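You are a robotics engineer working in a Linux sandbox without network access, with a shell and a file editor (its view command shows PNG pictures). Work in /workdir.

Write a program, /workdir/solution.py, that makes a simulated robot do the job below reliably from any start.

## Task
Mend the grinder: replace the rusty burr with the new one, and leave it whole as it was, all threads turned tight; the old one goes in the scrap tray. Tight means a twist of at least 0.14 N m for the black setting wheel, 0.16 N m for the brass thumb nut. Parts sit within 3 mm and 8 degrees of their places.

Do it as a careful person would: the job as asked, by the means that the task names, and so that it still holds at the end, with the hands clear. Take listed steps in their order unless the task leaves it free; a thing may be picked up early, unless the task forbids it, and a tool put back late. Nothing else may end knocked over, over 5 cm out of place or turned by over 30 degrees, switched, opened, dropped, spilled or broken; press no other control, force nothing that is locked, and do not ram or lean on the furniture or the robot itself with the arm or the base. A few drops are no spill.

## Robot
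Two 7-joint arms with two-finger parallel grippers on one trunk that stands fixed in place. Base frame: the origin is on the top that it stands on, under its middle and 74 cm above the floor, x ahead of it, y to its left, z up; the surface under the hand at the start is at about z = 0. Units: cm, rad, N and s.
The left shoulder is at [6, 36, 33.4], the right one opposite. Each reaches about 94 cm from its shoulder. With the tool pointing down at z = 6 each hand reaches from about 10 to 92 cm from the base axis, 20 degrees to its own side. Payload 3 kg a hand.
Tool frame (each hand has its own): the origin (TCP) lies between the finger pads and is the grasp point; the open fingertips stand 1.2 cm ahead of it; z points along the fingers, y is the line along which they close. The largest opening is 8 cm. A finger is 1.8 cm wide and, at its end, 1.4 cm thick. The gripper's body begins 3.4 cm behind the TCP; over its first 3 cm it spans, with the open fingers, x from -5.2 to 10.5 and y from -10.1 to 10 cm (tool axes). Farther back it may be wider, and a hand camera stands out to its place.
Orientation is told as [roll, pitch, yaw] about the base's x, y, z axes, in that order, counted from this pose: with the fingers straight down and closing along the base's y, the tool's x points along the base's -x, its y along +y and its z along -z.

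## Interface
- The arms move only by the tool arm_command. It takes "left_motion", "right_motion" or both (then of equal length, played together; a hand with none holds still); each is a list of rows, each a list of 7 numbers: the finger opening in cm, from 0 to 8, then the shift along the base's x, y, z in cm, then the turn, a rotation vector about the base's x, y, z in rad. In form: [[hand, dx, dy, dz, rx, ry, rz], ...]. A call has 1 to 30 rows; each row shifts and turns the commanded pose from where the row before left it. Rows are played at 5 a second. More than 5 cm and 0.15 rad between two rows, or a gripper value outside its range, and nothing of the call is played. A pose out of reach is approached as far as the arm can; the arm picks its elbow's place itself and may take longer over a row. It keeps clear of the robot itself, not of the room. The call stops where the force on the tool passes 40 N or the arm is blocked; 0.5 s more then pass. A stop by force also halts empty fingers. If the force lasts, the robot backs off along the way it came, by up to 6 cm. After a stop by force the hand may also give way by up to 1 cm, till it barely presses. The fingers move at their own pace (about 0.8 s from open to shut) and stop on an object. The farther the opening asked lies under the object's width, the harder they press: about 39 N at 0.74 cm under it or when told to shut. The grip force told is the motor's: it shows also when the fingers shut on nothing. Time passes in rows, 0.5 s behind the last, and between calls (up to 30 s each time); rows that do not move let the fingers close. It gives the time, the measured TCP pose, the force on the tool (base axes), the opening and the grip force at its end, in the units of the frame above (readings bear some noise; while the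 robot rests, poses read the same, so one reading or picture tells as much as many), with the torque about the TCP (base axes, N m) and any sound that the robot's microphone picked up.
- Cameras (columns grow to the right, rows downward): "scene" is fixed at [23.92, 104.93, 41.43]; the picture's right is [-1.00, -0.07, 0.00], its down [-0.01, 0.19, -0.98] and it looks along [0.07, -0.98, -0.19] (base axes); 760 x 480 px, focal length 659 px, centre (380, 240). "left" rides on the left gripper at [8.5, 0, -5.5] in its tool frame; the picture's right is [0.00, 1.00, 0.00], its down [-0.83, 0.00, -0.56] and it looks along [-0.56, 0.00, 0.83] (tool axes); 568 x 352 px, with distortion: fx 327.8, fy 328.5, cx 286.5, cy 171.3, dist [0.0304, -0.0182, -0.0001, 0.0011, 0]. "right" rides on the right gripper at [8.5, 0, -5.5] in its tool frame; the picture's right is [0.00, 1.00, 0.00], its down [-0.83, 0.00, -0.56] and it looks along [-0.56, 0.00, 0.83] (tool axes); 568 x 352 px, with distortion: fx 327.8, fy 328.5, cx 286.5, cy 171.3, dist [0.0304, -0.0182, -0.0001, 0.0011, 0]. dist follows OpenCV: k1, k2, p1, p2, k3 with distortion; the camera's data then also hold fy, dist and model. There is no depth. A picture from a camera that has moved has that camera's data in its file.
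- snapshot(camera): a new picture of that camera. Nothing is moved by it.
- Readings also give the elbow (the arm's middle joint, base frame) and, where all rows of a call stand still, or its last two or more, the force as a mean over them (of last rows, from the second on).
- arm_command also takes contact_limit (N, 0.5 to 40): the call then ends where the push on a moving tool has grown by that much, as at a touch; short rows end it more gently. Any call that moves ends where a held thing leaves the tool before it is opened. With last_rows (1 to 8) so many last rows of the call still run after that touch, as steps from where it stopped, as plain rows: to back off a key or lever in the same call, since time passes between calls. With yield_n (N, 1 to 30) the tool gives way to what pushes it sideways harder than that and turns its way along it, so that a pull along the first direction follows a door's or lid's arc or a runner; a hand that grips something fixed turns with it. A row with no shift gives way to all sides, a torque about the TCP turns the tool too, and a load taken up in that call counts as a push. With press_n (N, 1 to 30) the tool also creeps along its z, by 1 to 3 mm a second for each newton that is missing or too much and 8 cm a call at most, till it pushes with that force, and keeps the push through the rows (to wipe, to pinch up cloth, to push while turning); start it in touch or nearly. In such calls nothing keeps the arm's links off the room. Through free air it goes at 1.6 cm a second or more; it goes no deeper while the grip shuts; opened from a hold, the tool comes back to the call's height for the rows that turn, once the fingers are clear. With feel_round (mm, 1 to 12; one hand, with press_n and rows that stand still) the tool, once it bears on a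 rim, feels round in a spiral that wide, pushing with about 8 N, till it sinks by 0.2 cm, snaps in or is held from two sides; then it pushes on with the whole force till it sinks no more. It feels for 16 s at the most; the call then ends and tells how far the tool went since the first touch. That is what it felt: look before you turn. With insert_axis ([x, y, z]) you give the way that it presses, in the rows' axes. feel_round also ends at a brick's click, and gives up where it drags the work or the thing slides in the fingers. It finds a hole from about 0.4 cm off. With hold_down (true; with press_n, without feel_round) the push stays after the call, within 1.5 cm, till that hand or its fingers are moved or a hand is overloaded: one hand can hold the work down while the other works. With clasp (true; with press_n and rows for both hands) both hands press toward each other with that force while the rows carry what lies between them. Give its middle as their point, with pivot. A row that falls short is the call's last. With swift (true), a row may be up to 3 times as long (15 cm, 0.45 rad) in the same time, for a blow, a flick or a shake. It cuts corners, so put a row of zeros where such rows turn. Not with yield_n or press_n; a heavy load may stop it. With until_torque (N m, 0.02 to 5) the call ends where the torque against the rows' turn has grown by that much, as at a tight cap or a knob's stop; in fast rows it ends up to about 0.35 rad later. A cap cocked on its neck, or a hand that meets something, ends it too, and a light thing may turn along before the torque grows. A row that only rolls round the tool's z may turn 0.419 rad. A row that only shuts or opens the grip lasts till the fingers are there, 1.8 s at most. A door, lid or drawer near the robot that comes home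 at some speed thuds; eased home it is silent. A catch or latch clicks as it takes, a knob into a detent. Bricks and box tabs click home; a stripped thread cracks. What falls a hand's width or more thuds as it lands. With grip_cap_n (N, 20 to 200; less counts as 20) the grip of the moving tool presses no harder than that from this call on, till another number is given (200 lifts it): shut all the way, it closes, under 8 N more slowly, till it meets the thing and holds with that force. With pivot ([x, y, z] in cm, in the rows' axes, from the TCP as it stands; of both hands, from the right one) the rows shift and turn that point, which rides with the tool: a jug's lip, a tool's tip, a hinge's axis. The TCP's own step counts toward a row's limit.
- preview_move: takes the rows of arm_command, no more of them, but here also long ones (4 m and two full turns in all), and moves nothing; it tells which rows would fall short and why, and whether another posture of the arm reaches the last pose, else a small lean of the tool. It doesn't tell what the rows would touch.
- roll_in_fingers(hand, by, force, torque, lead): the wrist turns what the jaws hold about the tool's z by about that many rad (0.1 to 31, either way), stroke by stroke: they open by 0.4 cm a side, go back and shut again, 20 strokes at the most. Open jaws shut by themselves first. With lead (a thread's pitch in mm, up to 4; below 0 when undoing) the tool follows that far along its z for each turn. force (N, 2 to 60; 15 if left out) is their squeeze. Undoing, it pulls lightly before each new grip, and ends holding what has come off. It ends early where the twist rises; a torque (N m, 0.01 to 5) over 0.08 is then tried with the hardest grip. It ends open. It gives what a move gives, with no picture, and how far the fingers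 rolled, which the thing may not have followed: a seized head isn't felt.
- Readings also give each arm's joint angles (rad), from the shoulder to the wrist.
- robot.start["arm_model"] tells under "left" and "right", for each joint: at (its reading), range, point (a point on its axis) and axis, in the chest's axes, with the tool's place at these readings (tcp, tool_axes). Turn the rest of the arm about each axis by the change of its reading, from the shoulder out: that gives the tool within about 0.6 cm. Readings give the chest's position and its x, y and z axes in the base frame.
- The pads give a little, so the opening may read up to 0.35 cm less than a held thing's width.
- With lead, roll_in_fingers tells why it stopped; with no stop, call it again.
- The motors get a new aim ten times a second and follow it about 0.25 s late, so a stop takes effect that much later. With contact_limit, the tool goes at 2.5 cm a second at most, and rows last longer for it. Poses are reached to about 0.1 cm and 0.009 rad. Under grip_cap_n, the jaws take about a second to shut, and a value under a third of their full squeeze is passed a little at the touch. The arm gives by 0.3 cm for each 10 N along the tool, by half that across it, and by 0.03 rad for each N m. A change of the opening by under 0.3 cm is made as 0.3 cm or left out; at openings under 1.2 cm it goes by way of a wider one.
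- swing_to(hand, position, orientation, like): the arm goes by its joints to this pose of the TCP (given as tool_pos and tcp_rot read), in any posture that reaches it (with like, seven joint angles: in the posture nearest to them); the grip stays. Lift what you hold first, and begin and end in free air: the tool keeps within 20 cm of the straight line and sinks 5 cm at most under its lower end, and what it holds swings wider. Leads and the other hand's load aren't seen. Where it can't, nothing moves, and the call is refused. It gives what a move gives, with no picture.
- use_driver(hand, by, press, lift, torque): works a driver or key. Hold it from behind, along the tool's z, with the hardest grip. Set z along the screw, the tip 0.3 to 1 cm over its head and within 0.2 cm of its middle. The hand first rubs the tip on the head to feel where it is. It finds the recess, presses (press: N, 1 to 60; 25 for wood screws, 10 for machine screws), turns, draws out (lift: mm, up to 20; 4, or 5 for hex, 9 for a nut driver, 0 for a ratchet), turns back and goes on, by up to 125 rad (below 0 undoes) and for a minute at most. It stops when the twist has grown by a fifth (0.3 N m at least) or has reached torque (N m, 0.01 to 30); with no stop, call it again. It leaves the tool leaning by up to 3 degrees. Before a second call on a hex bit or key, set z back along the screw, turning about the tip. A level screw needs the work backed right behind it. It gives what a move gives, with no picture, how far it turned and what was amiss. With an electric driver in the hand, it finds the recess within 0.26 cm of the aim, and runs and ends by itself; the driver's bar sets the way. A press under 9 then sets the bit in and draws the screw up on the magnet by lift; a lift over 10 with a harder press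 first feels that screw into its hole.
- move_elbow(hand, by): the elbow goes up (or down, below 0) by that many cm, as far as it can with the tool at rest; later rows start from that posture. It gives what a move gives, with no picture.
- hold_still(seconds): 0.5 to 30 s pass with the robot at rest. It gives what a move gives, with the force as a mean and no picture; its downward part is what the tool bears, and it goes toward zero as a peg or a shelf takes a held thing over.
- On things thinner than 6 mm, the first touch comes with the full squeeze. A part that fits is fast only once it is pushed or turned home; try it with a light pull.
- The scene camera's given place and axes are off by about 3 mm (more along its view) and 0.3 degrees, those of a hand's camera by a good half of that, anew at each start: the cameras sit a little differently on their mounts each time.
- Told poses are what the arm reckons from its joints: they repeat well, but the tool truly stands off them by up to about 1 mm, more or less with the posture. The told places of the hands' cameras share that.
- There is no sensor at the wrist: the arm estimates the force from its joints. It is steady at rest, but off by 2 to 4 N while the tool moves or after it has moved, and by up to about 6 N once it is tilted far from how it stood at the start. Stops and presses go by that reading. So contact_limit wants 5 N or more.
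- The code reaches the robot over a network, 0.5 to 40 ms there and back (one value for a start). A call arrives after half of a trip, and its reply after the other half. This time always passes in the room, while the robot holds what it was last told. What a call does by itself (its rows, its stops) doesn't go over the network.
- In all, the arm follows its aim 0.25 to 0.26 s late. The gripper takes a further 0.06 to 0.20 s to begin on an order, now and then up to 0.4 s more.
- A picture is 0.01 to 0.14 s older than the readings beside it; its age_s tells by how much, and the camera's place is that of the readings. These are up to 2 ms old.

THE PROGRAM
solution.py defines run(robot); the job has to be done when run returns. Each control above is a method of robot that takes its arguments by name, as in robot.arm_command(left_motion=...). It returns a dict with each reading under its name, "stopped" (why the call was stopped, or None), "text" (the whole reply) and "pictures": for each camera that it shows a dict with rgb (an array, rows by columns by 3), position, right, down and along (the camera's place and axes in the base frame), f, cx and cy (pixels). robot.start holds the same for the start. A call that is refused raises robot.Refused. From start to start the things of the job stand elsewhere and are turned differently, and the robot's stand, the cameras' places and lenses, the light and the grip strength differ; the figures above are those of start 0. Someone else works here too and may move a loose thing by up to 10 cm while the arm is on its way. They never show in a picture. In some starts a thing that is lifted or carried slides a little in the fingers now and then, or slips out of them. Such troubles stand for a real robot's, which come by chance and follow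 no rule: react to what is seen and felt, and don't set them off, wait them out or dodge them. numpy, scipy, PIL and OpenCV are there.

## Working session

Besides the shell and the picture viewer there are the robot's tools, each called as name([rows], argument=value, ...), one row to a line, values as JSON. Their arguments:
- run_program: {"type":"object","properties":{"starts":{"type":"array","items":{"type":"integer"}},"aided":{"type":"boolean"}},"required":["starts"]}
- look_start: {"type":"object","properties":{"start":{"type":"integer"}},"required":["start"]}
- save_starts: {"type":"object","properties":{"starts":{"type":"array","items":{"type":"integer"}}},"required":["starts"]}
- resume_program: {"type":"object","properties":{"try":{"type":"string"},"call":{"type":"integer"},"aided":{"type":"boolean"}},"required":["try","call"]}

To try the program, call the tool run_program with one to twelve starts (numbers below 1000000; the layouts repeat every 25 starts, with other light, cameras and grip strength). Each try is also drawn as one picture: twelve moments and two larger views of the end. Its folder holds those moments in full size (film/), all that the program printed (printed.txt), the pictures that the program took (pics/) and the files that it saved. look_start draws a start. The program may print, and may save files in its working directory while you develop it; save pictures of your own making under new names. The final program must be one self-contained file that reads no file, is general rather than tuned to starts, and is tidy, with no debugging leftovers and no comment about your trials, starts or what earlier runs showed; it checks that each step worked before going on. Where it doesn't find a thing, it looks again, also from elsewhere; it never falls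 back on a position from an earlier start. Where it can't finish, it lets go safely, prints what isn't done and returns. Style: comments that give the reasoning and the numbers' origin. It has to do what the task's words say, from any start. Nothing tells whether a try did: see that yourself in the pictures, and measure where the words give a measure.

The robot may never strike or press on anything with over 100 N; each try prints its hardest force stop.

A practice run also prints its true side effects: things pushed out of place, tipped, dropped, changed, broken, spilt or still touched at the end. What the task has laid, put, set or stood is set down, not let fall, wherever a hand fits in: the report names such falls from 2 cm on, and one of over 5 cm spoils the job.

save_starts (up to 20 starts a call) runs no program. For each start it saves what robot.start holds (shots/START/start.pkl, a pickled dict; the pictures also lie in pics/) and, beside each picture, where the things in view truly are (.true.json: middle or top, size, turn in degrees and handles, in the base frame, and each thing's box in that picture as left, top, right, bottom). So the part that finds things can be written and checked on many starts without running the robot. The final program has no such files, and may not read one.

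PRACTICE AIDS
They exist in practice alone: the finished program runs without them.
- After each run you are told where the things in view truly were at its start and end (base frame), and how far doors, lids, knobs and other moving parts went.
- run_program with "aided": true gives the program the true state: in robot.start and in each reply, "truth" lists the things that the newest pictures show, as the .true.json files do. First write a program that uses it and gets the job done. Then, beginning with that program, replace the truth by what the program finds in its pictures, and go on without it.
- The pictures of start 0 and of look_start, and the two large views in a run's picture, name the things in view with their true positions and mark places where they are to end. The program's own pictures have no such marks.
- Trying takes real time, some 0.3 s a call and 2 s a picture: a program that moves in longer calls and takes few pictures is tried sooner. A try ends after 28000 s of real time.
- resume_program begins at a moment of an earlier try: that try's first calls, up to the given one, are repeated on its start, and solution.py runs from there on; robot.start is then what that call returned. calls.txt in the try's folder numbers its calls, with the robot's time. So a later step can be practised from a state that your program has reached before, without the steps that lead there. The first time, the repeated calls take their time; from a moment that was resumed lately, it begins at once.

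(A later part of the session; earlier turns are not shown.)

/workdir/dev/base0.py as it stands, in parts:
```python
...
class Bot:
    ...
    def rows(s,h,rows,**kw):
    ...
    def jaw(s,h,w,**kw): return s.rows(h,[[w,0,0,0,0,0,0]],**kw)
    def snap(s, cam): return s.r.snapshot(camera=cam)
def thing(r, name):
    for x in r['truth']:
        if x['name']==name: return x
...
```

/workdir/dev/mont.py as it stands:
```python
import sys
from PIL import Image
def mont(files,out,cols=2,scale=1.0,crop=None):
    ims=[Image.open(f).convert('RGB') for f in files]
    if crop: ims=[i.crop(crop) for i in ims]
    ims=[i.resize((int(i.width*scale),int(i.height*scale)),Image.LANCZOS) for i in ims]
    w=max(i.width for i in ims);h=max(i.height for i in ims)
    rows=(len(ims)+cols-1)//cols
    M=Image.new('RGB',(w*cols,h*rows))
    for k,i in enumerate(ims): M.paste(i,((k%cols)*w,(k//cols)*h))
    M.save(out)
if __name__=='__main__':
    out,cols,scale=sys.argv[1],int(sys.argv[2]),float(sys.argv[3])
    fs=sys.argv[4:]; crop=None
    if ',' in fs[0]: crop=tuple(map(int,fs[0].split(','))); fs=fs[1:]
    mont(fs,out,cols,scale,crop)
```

```bash
cd /workdir && cat > dev/e15.py <<'E'
def run(robot):
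    b=Bot(robot); h='right'
    b.snap(h)
    def step(a,n=1,cap=200):
        b.jaw(h,0,grip_cap_n=cap)
        b.rows(h,[[0,0,0,0,0,0,a/n]]*n); m=b.last[h+'_moment'][2]; f=b.last[h+'_ft_force'][2]; w=b.last[h+'_width']
        b.last=robot.hold_still(seconds=0.5); m1=b.last[h+'_moment'][2]
        b.jaw(h,3.0); l=b.last; m0=l[h+'_moment'][2]
        print('%.2f yaw %.2f d %.2f d1 %.2f m0 %.2f fz %.1f w %.2f nut %d crank %d %s'%(a,l[h+'_tcp_rot'][2],m-m0,m1-m0,m0,f-l[h+'_ft_force'][2],w,thing(l,'brass thumb nut')['yaw'],thing(l,'crank')['yaw'],thing(l,'crank')['tilt']))
    for k in range(6): step(0.15,2)
    for k in range(20): step(-0.17,2)
    for k in range(3): step(-0.4,2)
    for k in range(12): step(0.25,2)
E
cat dev/base0.py dev/e15.py > solution.py
```

```text
(no output)
```

resume_program(try="015_start0", call=4, aided=true)

```text
start 0: the program ran to its end; ended at 170 s after 165 calls; force stops 0; side effects: none; picture: runs/019_start0/film.png
truly, at the start (base frame, cm): grinder body middle [27.8, 21.3, 8.3], turned -150.0 degrees; new burr middle [52.1, 23.2, 1.9], turned -162.0 degrees; brass hopper middle [27.8, 21.3, 10.0], turned -150.0 degrees; crank middle [24.7, 19.5, 16.3], turned -150.0 degrees; black setting wheel middle [27.8, 21.3, 13.7], turned -150.0 degrees; brass thumb nut middle [27.8, 21.3, 16.4], turned -150.0 degrees; scrap top [18.2, -8.4, 0.4], turned -134.0 degrees; spice grinder leaflet middle [56.0, 0.4, 13.3], turned -130.0 degrees; coffee maker lid middle [78.6, -11.9, 39.9], turned to -0.0 degrees (shut 0.0, open 85.0); capsule coffee maker middle [73.5, -16.9, 28.5], turned 135.0 degrees; coffee maker water tank middle [66.6, -23.9, 27.7], turned 135.0 degrees; spares board middle [51.2, 25.5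, 0.5], turned -144.0 degrees
truly, at the end (base frame, cm): grinder body middle [27.8, 21.3, 8.3], turned -150.0 degrees; new burr middle [52.1, 23.2, 1.9], turned -162.0 degrees; brass hopper middle [27.8, 21.3, 10.0], turned -150.0 degrees; crank middle [24.7, 19.3, 16.3], turned -148.0 degrees; black setting wheel middle [27.8, 21.3, 13.7], turned -148.0 degrees; brass thumb nut middle [27.8, 21.3, 16.4], turned 170.0 degrees; rusty burr middle [27.8, 21.3, 9.0], turned -150.0 degrees; scrap top [18.2, -8.4, 0.4], turned -134.0 degrees; spares board middle [51.2, 25.5, 0.5], turned -144.0 degrees; scrap tray middle [18.2, -8.4, 1.1], turned -134.0 degrees; spice grinder leaflet middle [56.0, 0.4, 13.3], turned -130.0 degrees
truly, parts that move: coffee maker lid turns from 0 (shut) to 85 (open) degrees: -0 at the start, -0 to -0 on the way, -0 at the end
.6 w 2.43 nut -118 crank -150 0
-0.17 yaw 2.39 d 0.07 d1 0.04 m0 -0.03 fz 0.1 w 2.43 nut -128 crank -150 0
-0.17 yaw 2.22 d 0.07 d1 0.06 m0 0.04 fz 0.1 w 2.43 nut -138 crank -150 0
-0.17 yaw 2.05 d 0.13 d1 0.10 m0 -0.14 fz 1.6 w 2.43 nut -147 crank -150 0
-0.17 yaw 1.88 d 0.15 d1 0.05 m0 -0.04 fz -0.4 w 2.43 nut -157 crank -150 0
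-0.17 yaw 1.71 d 0.09 d1 0.04 m0 0.01 fz 0.3 w 2.43 nut -166 crank -150 0
-0.17 yaw 1.54 d 0.22 d1 0.19 m0 -0.05 fz -0.4 w 2.43 nut -176 crank -150 0
-0.17 yaw 1.37 d 0.29 d1 0.22 m0 -0.10 fz 0.7 w 2.43 nut 175 crank -150 0
-0.17 yaw 1.20 d 0.24 d1 0.26 m0 -0.17 fz 0.1 w 2.43 nut 175 crank -150 0
-0.17 yaw 1.03 d 0.18 d1 0.05 m0 -0.07 fz 0.1 w 2.43 nut 175 crank -150 0
-0.17 yaw 0.86 d 0.39 d1 0.19 m0 -0.10 fz 0.6 w 2.39 nut 171 crank -150 0
-0.17 yaw 0.69 d 0.35 d1 0.15 m0 -0.02 fz 0.6 w 2.39 nut 164 crank -150 0
-0.17 yaw 0.52 d 0.34 d1 0.27 m0 0.03 fz 0.1 w 2.43 nut 163 crank -150 0
-0.17 yaw 0.35 d 0.17 d1 0.12 m0 -0.04 fz 0.1 w 2.43 nut 163 crank -150 0
-0.17 yaw 0.18 d 0.16 d1 0.03 m0 0.04 fz 0.0 w 2.39 nut 163 crank -150 0
-0.17 yaw 0.01 d 0.21 d1 0.12 m0 0.02 fz 0.2 w 2.43 nut 155 crank -151 0
-0.17 yaw -0.16 d 0.38 d1 0.25 m0 -0.10 fz 1.1 w 2.43 nut 146 crank -151 0
-0.17 yaw -0.33 d 0.17 d1 0.13 m0 -0.02 fz -0.2 w 2.43 nut 146 crank -151 0
-0.17 yaw -0.50 d 0.19 d1 0.12 m0 -0.08 fz 0.3 w 2.43 nut 146 crank -151 0
-0.40 yaw -0.90 d 0.17 d1 0.12 m0 -0.09 fz 0.5 w 2.43 nut 146 crank -151 0
-0.40 yaw -1.09 d 0.22 d1 0.22 m0 -0.04 fz -1.6 w 2.39 nut 146 crank -151 0
-0.40 yaw -1.09 d 0.03 d1 0.03 m0 -0.04 fz 1.2 w 2.39 nut 146 crank -151 0
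0.25 yaw -0.84 d -0.30 d1 -0.17 m0 0.00 fz 0.3 w 2.43 nut 146 crank -150 0
0.25 yaw -0.60 d -0.24 d1 -0.18 m0 -0.13 fz 0.1 w 2.39 nut 147 crank -150 0
0.25 yaw -0.35 d -0.31 d1 -0.25 m0 0.06 fz -0.1 w 2.43 nut 148 crank -150 0
0.25 yaw -0.10 d -0.12 d1 -0.10 m0 -0.03 fz 0.0 w 2.43 nut 148 crank -150 0
0.25 yaw 0.15 d -0.27 d1 -0.20 m0 -0.01 fz -0.4 w 2.43 nut 148 crank -150 0
0.25 yaw 0.41 d -0.12 d1 -0.12 m0 -0.13 fz 0.2 w 2.43 nut 149 crank -150 0
0.25 yaw 0.66 d -0.42 d1 -0.28 m0 -0.03 fz 0.2 w 2.43 nut 149 crank -150 0
0.25 yaw 0.90 d -0.24 d1 -0.12 m0 -0.08 fz 0.4 w 2.43 nut 149 crank -150 0
0.25 yaw 1.16 d -0.24 d1 -0.18 m0 -0.16 fz 0.9 w 2.39 nut 155 crank -149 0
0.25 yaw 1.40 d -0.23 d1 -0.13 m0 0.08 fz 0.3 w 2.39 nut 168 crank -149 0
0.25 yaw 1.65 d -0.27 d1 -0.07 m0 -0.01 fz 0.0 w 2.43 nut 169 crank -148 0
0.25 yaw 1.91 d -0.24 d1 -0.15 m0 -0.06 fz 0.0 w 2.39 nut 170 crank -148 0
```

```bash
cd /workdir && head -14 runs/019_start0/printed.txt | cut -c1-500
```

```text
0.15 yaw 2.15 d -0.01 d1 0.01 m0 -0.07 fz 0.2 w 2.43 nut -142 crank -150 0
0.15 yaw 2.30 d -0.02 d1 0.02 m0 0.03 fz 0.2 w 2.43 nut -133 crank -150 0
0.15 yaw 2.44 d -0.02 d1 0.00 m0 -0.21 fz 0.1 w 2.43 nut -125 crank -150 0
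0.15 yaw 2.60 d 0.01 d1 0.13 m0 -0.10 fz 0.7 w 2.43 nut -116 crank -150 0
0.15 yaw 2.75 d 0.00 d1 0.02 m0 -0.10 fz 0.1 w 2.43 nut -108 crank -150 0
0.15 yaw 2.90 d 0.01 d1 0.02 m0 -0.05 fz 0.8 w 2.43 nut -99 crank -150 0
-0.17 yaw 2.73 d -0.01 d1 -0.02 m0 -0.04 fz 0.3 w 2.43 nut -109 crank -150 0
-0.17 yaw 2.56 d -0.02 d1 -0.02 m0 -0.18 fz 0.6 w 2.43 nut -118 crank -150 0
-0.17 yaw 2.39 d 0.07 d1 0.04 m0 -0.03 fz 0.1 w 2.43 nut -128 crank -150 0
-0.17 yaw 2.22 d 0.07 d1 0.06 m0 0.04 fz 0.1 w 2.43 nut -138 crank -150 0
-0.17 yaw 2.05 d 0.13 d1 0.10 m0 -0.14 fz 1.6 w 2.43 nut -147 crank -150 0
-0.17 yaw 1.88 d 0.15 d1 0.05 m0 -0.04 fz -0.4 w 2.43 nut -157 crank -150 0
-0.17 yaw 1.71 d 0.09 d1 0.04 m0 0.01 fz 0.3 w 2.43 nut -166 crank -150 0
-0.17 yaw 1.54 d 0.22 d1 0.19 m0 -0.05 fz -0.4 w 2.43 nut -176 crank -150 0
```

```bash
cd /workdir
python3 dev/mont.py v/m1.png 2 1 shots/2/pics/000_scene.png shots/5/pics/000_scene.png shots/1/pics/000_scene.png shots/0/pics/000_scene.png
```

```text
(no output)
```

View /workdir/v/m1.png

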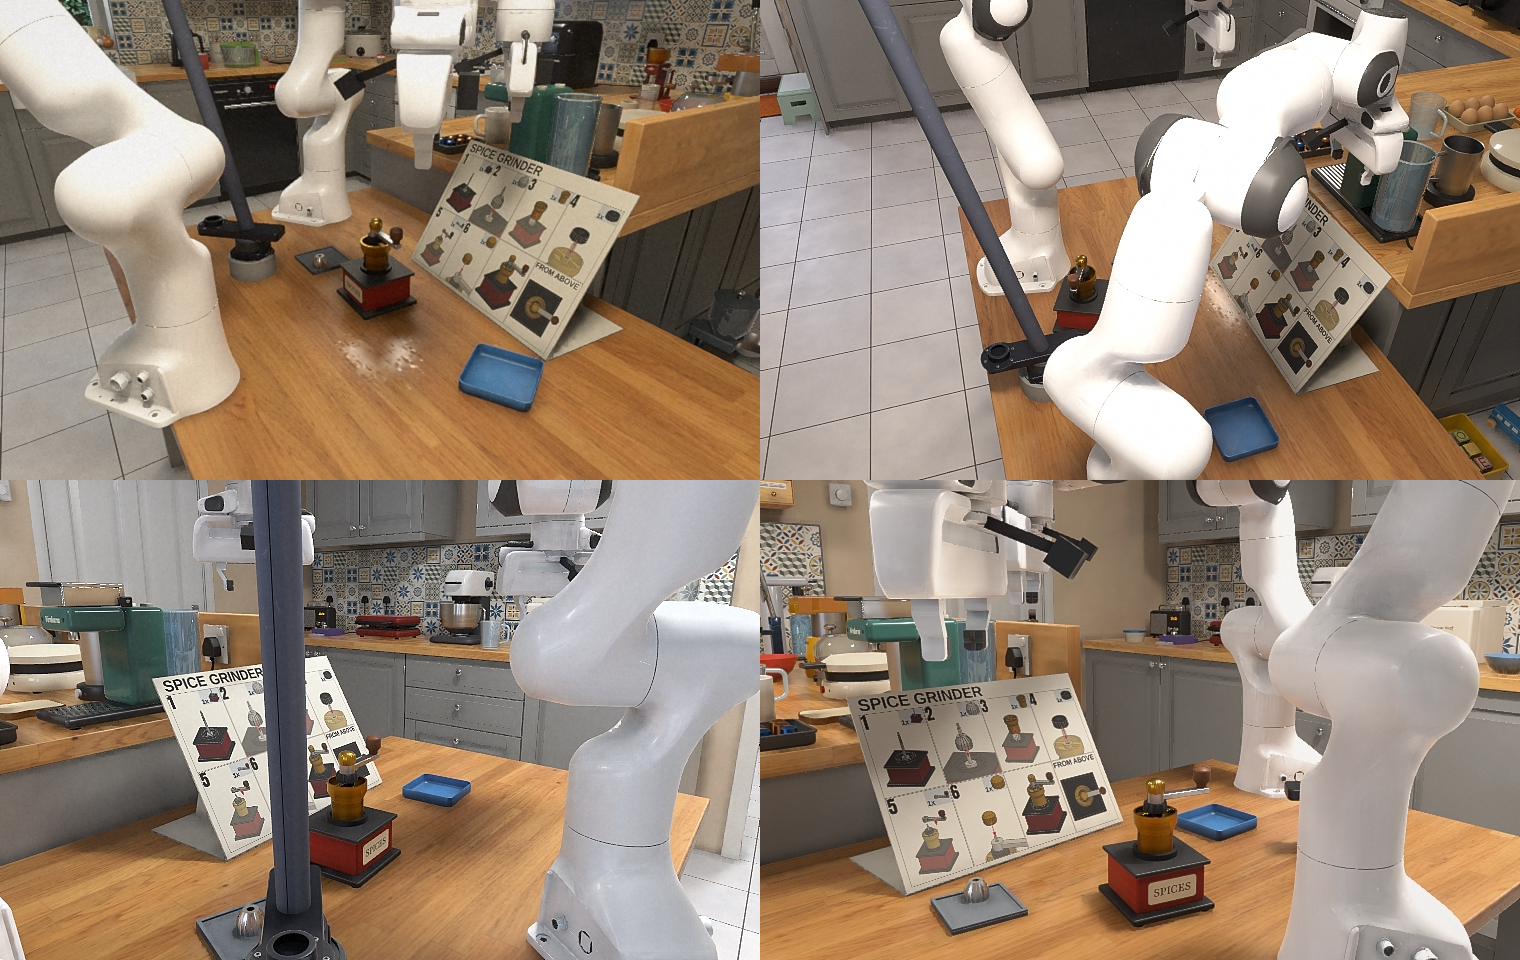

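```bash
cd /workdir && grep -h "fall short" -r runs/*/printed.txt | head -5 | cut -c1-700; grep -n "preview" dev/e*.py | head
```

```text
{'stopped': None, 'text': 'left hand would fall short: row 1 (row 1: the arm is stretched; short by 18.7 cm and 0.0 rad; no clear posture reaches the last pose from here)', 'left hand would fall short': 'row 1 (row 1: the arm is stretched; short by 18.7 cm and 0.0 rad; no clear posture reaches the last pose from here)', 'truth': [{'name': 'grinder body', 'centre': [27.8, 21.3, 8.3], 'size': [12.0, 12.0, 16.6], 'yaw': -150.0, 'tilt': 0, 'foot_top_z': [0.0, 16.6]}, {'name': 'new burr', 'centre': [52.1, 23.2, 1.9], 'size': [3.3, 3.3, 2.6], 'yaw': -162.0, 'tilt': 0, 'foot_top_z': [0.6, 3.2]}, {'name': 'brass hopper', 'centre': [27.8, 21.3, 10.0], 'size': [5.7, 5.7, 5.9], 'yaw': -150.0, 'tilt': 0
dev/e1.py:17:    print(robot.preview_move(left_motion=[[8,50,0,0,0,0,0]]))
```

```bash
mkdir -p /workdir/dev/src && cd /workdir/dev/src && cat > a_head.py <<'E'
"""Mend the spice grinder: change its rusty burr for the new one.

From the top down the shaft carries a thumb nut, the crank, the setting wheel, the hopper and
the burr.  They are taken off in that order and stood on the table, the rusty burr goes into
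the scrap tray, and the stack is built up again on the new burr and screwed tight.

Lengths are in cm, angles in rad, forces in N and twists in N m, all in the base frame.
"""
from dataclasses import dataclass

import cv2
import numpy as np
from scipy import ndimage
from scipy.spatial.transform import Rotation

UP = np.array([0.0, 0.0, 1.0])
TURN = 2 * np.pi


class Stuck(Exception):
    """The job cannot go on."""


class Lost(Exception):
    """A part is not where it should be: in the fingers, or at its last known place."""


def turn_about(axis, angle):
    return Rotation.from_rotvec(np.asarray(axis, float) * angle).as_matrix()


def heading(angle):
    return np.array([np.cos(angle), np.sin(angle), 0.0])


def wrap(angle, period=TURN):
    return (angle + period / 2) % period - period / 2


def unit(vector):
    return vector / max(np.linalg.norm(vector), 1e-9)


def apart(a, b):
    """Distance between two points as seen from above."""
    return float(np.hypot(a[0] - b[0], a[1] - b[1]))


E
cat > b_shapes.py <<'E'
def lathe(profile, x=0.0):
    angles = np.arange(24) * TURN / 24
    return np.array([[x + r * np.cos(a), r * np.sin(a), z] for r, z in profile for a in angles])


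def block(x0, x1, half, z0, z1):
    xs = np.linspace(x0, x1, int(x1 - x0) + 2)
    ys = np.linspace(-half, half, int(2 * half) + 2)
    rim = [(x, y) for x in xs for y in (-half, half)] + [(x, y) for x in (x0, x1) for y in ys]
    return np.array([[x, y, z] for z in np.linspace(z0, z1, int((z1 - z0) / 2) + 2) for x, y in rim])


class Shape:
    def __init__(self, *pieces):
        self.pieces = pieces
        self.cloud = np.vstack(pieces)


SHAFT_TOP = 16.6
BODY = Shape(block(-6, 6, 6, 0, 1.5), block(-5, 5, 5, 1.5, 6.5), block(-5.5, 5.5, 5.5, 6.5, 7.1),
             lathe([(0.4, z) for z in np.linspace(7.1, SHAFT_TOP, 8)]))
TRAY = Shape(block(-5.5, 5.5, 5.5, 0, 2.2), block(-5.2, 5.2, 5.2, 0, 2.2))
BOARD = Shape(block(-5, 5, 5, 0, 0.9))
NUT = Shape(lathe([(1.25, 0), (1.25, 1.1), (1.0, 1.45), (0.5, 1.66)]))
WHEEL = Shape(lathe([(1.55, 0), (1.55, 1.3)]))
BURR = Shape(lathe([(1.5, 0), (1.65, 0.4), (1.6, 1.0), (1.3, 1.9), (0.95, 2.6)]))
HOPPER = Shape(lathe([(2.3, 0), (2.3, 1.6), (2.3, 3.2)]), lathe([(2.3, 3.2), (2.85, 4.6), (2.85, 5.9)]))
CRANK = Shape(lathe([(1.03, 0), (1.03, 1.3)]), block(0, 7.7, 0.6, 0.3, 0.7),
              lathe([(0.7, 0.8), (1.2, 2.5), (0.6, 4.0)], 7.05))
RUSTY = BURR


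@dataclass(eq=False)
class Thing:
    name: str
    shape: Shape
    place: np.ndarray = None
    turn: np.ndarray = None

    @property
    def yaw(self):
        return float(np.arctan2(self.turn[1, 0], self.turn[0, 0]))

    def stand(self, place, yaw=0.0):
        self.place, self.turn = np.array(place, float), turn_about(UP, yaw)

    def world(self, points):
        return self.place + points @ self.turn.T


@dataclass(eq=False)
class Part(Thing):
    seat: float = 0.0
    grip: float = 0.0
    width: float = 0.0
    opening: float = 0.0
    lean: float = 0.0
    holds: tuple = ()
    pitch: float = 0.0
    entry: float = 0.0
    tight: float = 0.0
    squeeze: float = 40.0
    mounted: bool = True
    seat_yaw: float = 0.0


def make_parts():
    leaning = np.radians(44)
    behind = np.radians([0, 8, -8, 15, -15])
    return (Part('thumb nut', NUT, seat=15.6, grip=1.3, width=2.42, opening=4.4, pitch=0.08, entry=0.5, tight=0.16),
            Part('crank', CRANK, seat=14.3, grip=1.35, width=2.05, opening=4.0, holds=(*behind, *(np.pi + behind[::-1]))),
            Part('setting wheel', WHEEL, seat=13.0, grip=1.35, width=3.08, opening=5.0, pitch=0.125, entry=0.52, tight=0.14, squeeze=30.0),
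            Part('hopper', HOPPER, seat=7.1, grip=6.5, width=5.7, opening=7.7, holds=tuple(np.arange(36) * TURN / 36)),
            Part('rusty burr', RUSTY, seat=7.7, grip=1.75, width=3.3, opening=5.0, lean=leaning),
            Part('new burr', BURR, seat=7.7, grip=1.8, width=3.3, opening=5.0, lean=leaning, mounted=False))


E
cat > d_arm.py <<'E'
# ------------------------------------------------------------------------------------------------
# Arms
# ------------------------------------------------------------------------------------------------

TOOL_DOWN = np.diag([-1.0, 1.0, -1.0])  # the tool's axes at roll = pitch = yaw = 0
ROW_TURN = 0.14  # a row may turn 0.15 rad ...
ROW_ROLL = 0.418  # ... or 0.419 rad if it only rolls about the tool's z
CALL_ROWS = 30


@dataclass
class Pose:
    """A pose of the tool.  Its fingers always close along a level line.

    yaw is the heading of the side that faces away from the camera; it counts on past a half
    turn, as the wrist does.  lean tips the gripper's body toward that side and so lifts the camera.
    """
    tcp: np.ndarray
    yaw: float
    lean: float = 0.0

    @property
    def turn(self):
        return turn_about(UP, self.yaw) @ turn_about([0, 1, 0], self.lean) @ TOOL_DOWN

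    def shifted(self, shift):
        return Pose(self.tcp + shift, self.yaw, self.lean)

    def at_height(self, z):
        return self.shifted((z - self.tcp[2]) * UP)


class Arm:
    """One arm: its readings, what it can reach, and its moves."""

    def __init__(self, robot, side):
        self.robot, self.side = robot, side
        self.outward = 1.0 if side == 'left' else -1.0
        self.reply = robot.start
        self.load = None  # the part in the fingers
        self.opening = min(self.reading('width'), 8.0)
        model = robot.start['arm_model'][side]
        shoulder, _, _, elbow, wrist, _, flange = np.array(model['point'])
        tool_z = self.turn[:, 2]
        self.shoulder = shoulder + robot.start['chest position']
        self.upper_arm = np.linalg.norm(elbow - shoulder)
        self.forearm = np.linalg.norm(wrist - elbow)
        self.kink = np.arccos(unit(wrist - elbow) @ model['axis'][4])  # of joint 5's axis
        self.hand_length = (model['tcp'] - flange) @ tool_z
        self.wrist_offset = np.linalg.norm(flange - wrist)
        self.roll_middle = np.mean(model['range'][6])
        self.roll_span = np.ptp(model['range'][6]) / 2
        self.resume()

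    def reading(self, name):
        return self.reply[f'{self.side}_{name}']

    @property
    def tcp(self):
        return np.array(self.reading('tool_pos'))

    @property
    def turn(self):
        return Rotation.from_euler('xyz', self.reading('tcp_rot')).as_matrix() @ TOOL_DOWN

    def resume(self):
        """Count on from the measured pose, as the robot does after a stop."""
        self.aim = self.tcp, self.turn
        x, y, z = self.turn.T
        yaw = np.arctan2(-y[0], y[1])
        self.pose = self.make_pose(self.tcp, yaw, np.arctan2(x[2], -z[2]))

    def bearing(self, point):
        return np.arctan2(point[1] - self.shoulder[1], point[0] - self.shoulder[0])

    def middle_yaw(self, point):
        """The yaw that has joint 7 in the middle of its range."""
        return self.bearing(point) + self.outward * self.roll_middle

    def make_pose(self, tcp, yaw, lean=0.0):
        """The pose with its yaw counted the way round that the wrist can get there."""
        middle = self.middle_yaw(tcp)
        return Pose(np.array(tcp, float), middle + wrap(yaw - middle), lean)

    def posture(self, pose):
        """Elbow, wrist and flange with the elbow up, and the least slack of the joints (rad).

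        The wrist's centre lies beside the tool's axis, toward the forearm, and the forearm's
        direction follows from the wrist's centre; a few rounds settle both.
        """
        x, _, z = pose.turn.T
        flange = pose.tcp - self.hand_length * z
        along = heading(self.bearing(flange))
        for _ in range(6):
            beside = unit(along - (along @ z) * z)
            wrist = flange - self.wrist_offset * beside
            span = np.linalg.norm(wrist - self.shoulder)
            corner = (span ** 2 + self.forearm ** 2 - self.upper_arm ** 2) / (2 * span * self.forearm)
            slope = np.arcsin((wrist[2] - self.shoulder[2]) / span) - np.arccos(np.clip(corner, -1, 1))
            out = heading(self.bearing(wrist))
            along = np.cos(slope - self.kink) * out + np.sin(slope - self.kink) * UP
        elbow = wrist - self.forearm * (np.cos(slope) * out + np.sin(slope) * UP)
        roll = -self.outward * np.arctan2(np.cross(beside, -x) @ z, -beside @ x)
        bend = np.arccos(np.clip(along @ z, -1, 1))
        slack = min(self.roll_span - abs(wrap(roll - self.roll_middle)),
                    bend - 0.2, 2.9 - bend,  # joint 6: a straight wrist is singular
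                    (span - 21) / 10,  # the elbow's stop, at about 20 cm from the shoulder
                    (self.upper_arm + self.forearm - 0.7 - span) / 6)  # stretched out
        return np.array([elbow, wrist, flange]), slack

    def line(self, goal, step):
        """Poses on the straight way from the last asked pose to the goal."""
        start = self.pose
        swing = np.hypot(goal.yaw - start.yaw, goal.lean - start.lean)
        count = int(max(np.linalg.norm(goal.tcp - start.tcp) / step, swing / ROW_TURN)) + 1
        return [Pose(start.tcp + k * (goal.tcp - start.tcp), start.yaw + k * (goal.yaw - start.yaw),
                     start.lean + k * (goal.lean - start.lean))
                for k in np.arange(1, count + 1) / count]

    def arc(self, start, goal, step=4.0):
        """Poses on a curve round the shoulder; unlike a line it never cuts in toward the arm."""
        a, b = (np.array([apart(p.tcp, self.shoulder), self.bearing(p.tcp), p.tcp[2], p.yaw, p.lean])
                for p in (start, goal))
        length = np.linalg.norm((b - a)[:3] * [1, max(a[0], b[0]), 1])
        count = int(max(length / step, np.linalg.norm((b - a)[3:]) / ROW_TURN)) + 1
        foot = self.shoulder * [1, 1, 0]
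        return [Pose(foot + reach * heading(bearing) + z * UP, yaw, lean)
                for reach, bearing, z, yaw, lean in np.linspace(a, b, count + 1)[1:]]

    def rows(self, poses):
        """Rows through the poses, rounded as the robot rounds them, and the aim they end at."""
        (tcp, turn), rows = self.aim, []
        for pose in poses:
            shift = np.round(pose.tcp - tcp, 2)
            swing = np.round(Rotation.from_matrix(pose.turn @ turn.T).as_rotvec(), 3)
            tcp, turn = tcp + shift, turn_about(swing, 1) @ turn
            rows.append([self.opening, *shift, *swing])
        return rows, (tcp, turn)

    def can_play(self, poses):
        """Ask the robot whether it could follow the poses; it knows its own body best."""
        poses = poses[::-(len(poses) // CALL_ROWS + 1)][::-1]
        reply = self.robot.preview_move(**{f'{self.side}_motion': np.array(self.rows(poses)[0]).tolist()})
        return f'{self.side} hand would fall short' not in reply

    def command(self, rows, **options):
        """Play rows; True if they ran to their end.  Raises Lost if the load has gone."""
        self.reply = self.robot.arm_command(**{f'{self.side}_motion': np.array(rows, float).tolist()}, **options)
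        stopped = self.reply['stopped']
        if stopped or 'press_n' in options:
            self.resume()
        if self.load and self.reading('width') < self.load.width / 2:
            lost, self.load = self.load, None
            raise Lost(f'the {lost.name} slipped out of the fingers')
        return not stopped

    def play(self, poses, **options):
        for first in range(0, len(poses), CALL_ROWS):
            batch = poses[first:first + CALL_ROWS]
            rows, self.aim = self.rows(batch)
            self.pose = batch[-1]
            if not self.command(rows, **options):
                return False
        return True

    def move(self, goal, step=3.0, **options):
        return self.play(self.line(goal, step), **options)

    def shift(self, by, step=3.0, **options):
        return self.move(self.pose.shifted(by), step, **options)

    def settle(self, goal):
        """Go to a pose close by, and trim off the millimetre by which the arm may miss it."""
        self.move(goal, 1.0)
        for _ in range(2):
            miss = goal.tcp - self.tcp
            if np.linalg.norm(miss[:2]) < 0.025 and abs(miss[2]) < 0.06:
                break
            self.shift(miss)

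    def open(self, opening):
        self.load, self.opening = None, opening
        self.command([[opening] + [0] * 6])

    def shut(self, squeeze):
        """Shut the fingers with at most that force; gives the width of what they hold."""
        self.opening = 0.0
        self.command([[0] * 7], grip_cap_n=squeeze)
        return self.reading('width')

    def roll(self, yaw, rise=0.0):
        """Roll the upright tool about its own axis to a yaw, in the longest rows allowed."""
        count = int(abs(yaw - self.pose.yaw) / ROW_ROLL) + 1
        turns = np.diff(np.round(np.linspace(0, yaw - self.pose.yaw, count + 1), 3))
        rises = np.diff(np.round(np.linspace(0, rise, count + 1), 2))
        self.aim = self.aim[0] + rises.sum() * UP, turn_about(UP, turns.sum()) @ self.aim[1]
        self.pose = Pose(self.pose.tcp + rises.sum() * UP, self.pose.yaw + turns.sum())
        return self.command([[self.opening, 0, 0, dz, 0, 0, a] for dz, a in zip(rises, turns)])

    def feel_down(self, reach, force):
        """Press the load down and feel round in a spiral (reach in mm) till it finds its hole."""
        self.command([[0] * 7] * 2, press_n=force, feel_round=reach, insert_axis=[0, 0, -1])


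def hand_boxes(opening):
    """The gripper as boxes in the tool's axes: rows of (lower corner, upper corner)."""
    gap = opening / 2
    boxes = [[(-2.1, -10.2, -5.0), (2.1, 10.2, -3.4)],  # the palm's narrow front
             [(-3.2, -10.4, -10.5), (3.2, 10.4, -4.8)],  # its body
             [(-5.2, -3.0, -10.0), (-3.0, 3.0, -4.3)],  # the box on its back
             [(7.0, -2.5, -9.0), (10.6, 2.5, -3.6)],  # the camera
             [(3.0, -2.5, -11.5), (9.5, 2.5, -6.5)]]  # the camera's bracket
    for side in (-1, 1):
        for thick, z0, z1 in ((1.4, -1.0, 1.2), (2.7, -3.4, -1.0)):  # a finger's end and its root
            y0, y1 = sorted([side * gap, side * (gap + thick)])
            boxes.append([(-0.95, y0, z0), (0.95, y1, z1)])
    return np.array(boxes)


def trunk_balls(arms):
    """The robot's post and the arms' bases as balls: rows of (x, y, z, radius)."""
    balls = [(0, 0, 3, 5.2), (1.5, 0, 9, 5), (-6, 0, 10, 5)]
    balls += [(-0.23 * (z - 10), 0, z, 3.2) for z in range(14, 80, 4)]
    for arm in arms:
        x, y, top = arm.shoulder
        balls += [(x, y, 2, 9), (x - 9, y, 2, 9), (x, y, 10, 7), (x, y, 17, 6.5), (x, y, 24, 7.5)]
        side = heading(arm.bearing(arm.tcp) + np.pi / 2)
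        balls += [(*(arm.shoulder + k * side), 7) for k in (-6.5, 0, 6.5)]
    return np.array(balls, float)


class Room:
    """How much room one arm has at a pose, among balls that stand for all else."""

    CORNERS = np.array([(i, j, k) for i in (-1, 1) for j in (-1, 1) for k in (-1, 1)])
    PLENTY = 4.0

    def __init__(self, arm, balls, opening, load=None):
        """load is the cloud of a carried part in the tool's axes."""
        boxes = hand_boxes(opening)
        self.lowest = (boxes.mean(1)[:, None] + self.CORNERS * np.ptp(boxes, axis=1)[:, None] / 2).reshape(-1, 3)
        if load is not None:
            boxes = np.vstack([boxes, [[load.min(0), load.max(0)]]])
        self.arm, self.balls = arm, balls
        self.middles, self.halves = boxes.mean(1), np.ptp(boxes, axis=1) / 2

    def clearance(self, pose):
        """The least gap to anything, in cm; below zero if the pose is out of reach."""
        (elbow, wrist, flange), slack = self.arm.posture(pose)
        turn = pose.turn
        if slack < 0.1 or pose.tcp[2] + (self.lowest @ turn[2]).min() < -0.05:
            return -1.0
        centres, radii = self.balls[:, :3], self.balls[:, 3]
        gaps = [self.PLENTY]
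        near = np.linalg.norm(centres - pose.tcp, axis=1) - radii < 21
        if near.any():
            local = (centres[near] - pose.tcp) @ turn
            outside = np.maximum(np.abs(local[:, None] - self.middles) - self.halves, 0)
            gaps.append((np.linalg.norm(outside, axis=2).min(1) - radii[near]).min())
        z = turn[:, 2]
        for a, b, thick in ((pose.tcp - 15 * z, flange - 4 * z, 5.5), (flange, wrist, 6.0), (wrist, elbow, 6.0)):
            share = np.clip((centres - a) @ (b - a) / ((b - a) @ (b - a)), 0, 1)
            gaps.append((np.linalg.norm(centres - a - share[:, None] * (b - a), axis=1) - radii).min() - thick)
        return min(gaps)

    def merit(self, pose):
        """Rates a pose to work at, coming from above: room counts first, then slack in the joints."""
        gap = self.clearance(pose)
        for rise in (4, 8):
            if gap > 0.2:
                gap = min(gap, self.clearance(pose.shifted(rise * UP)))
        if gap <= 0.2:
            return -np.inf
        return 2 * np.sqrt(gap) + 3 * min(self.arm.posture(pose)[1], 0.6)


E
```

```text
(no output)
```

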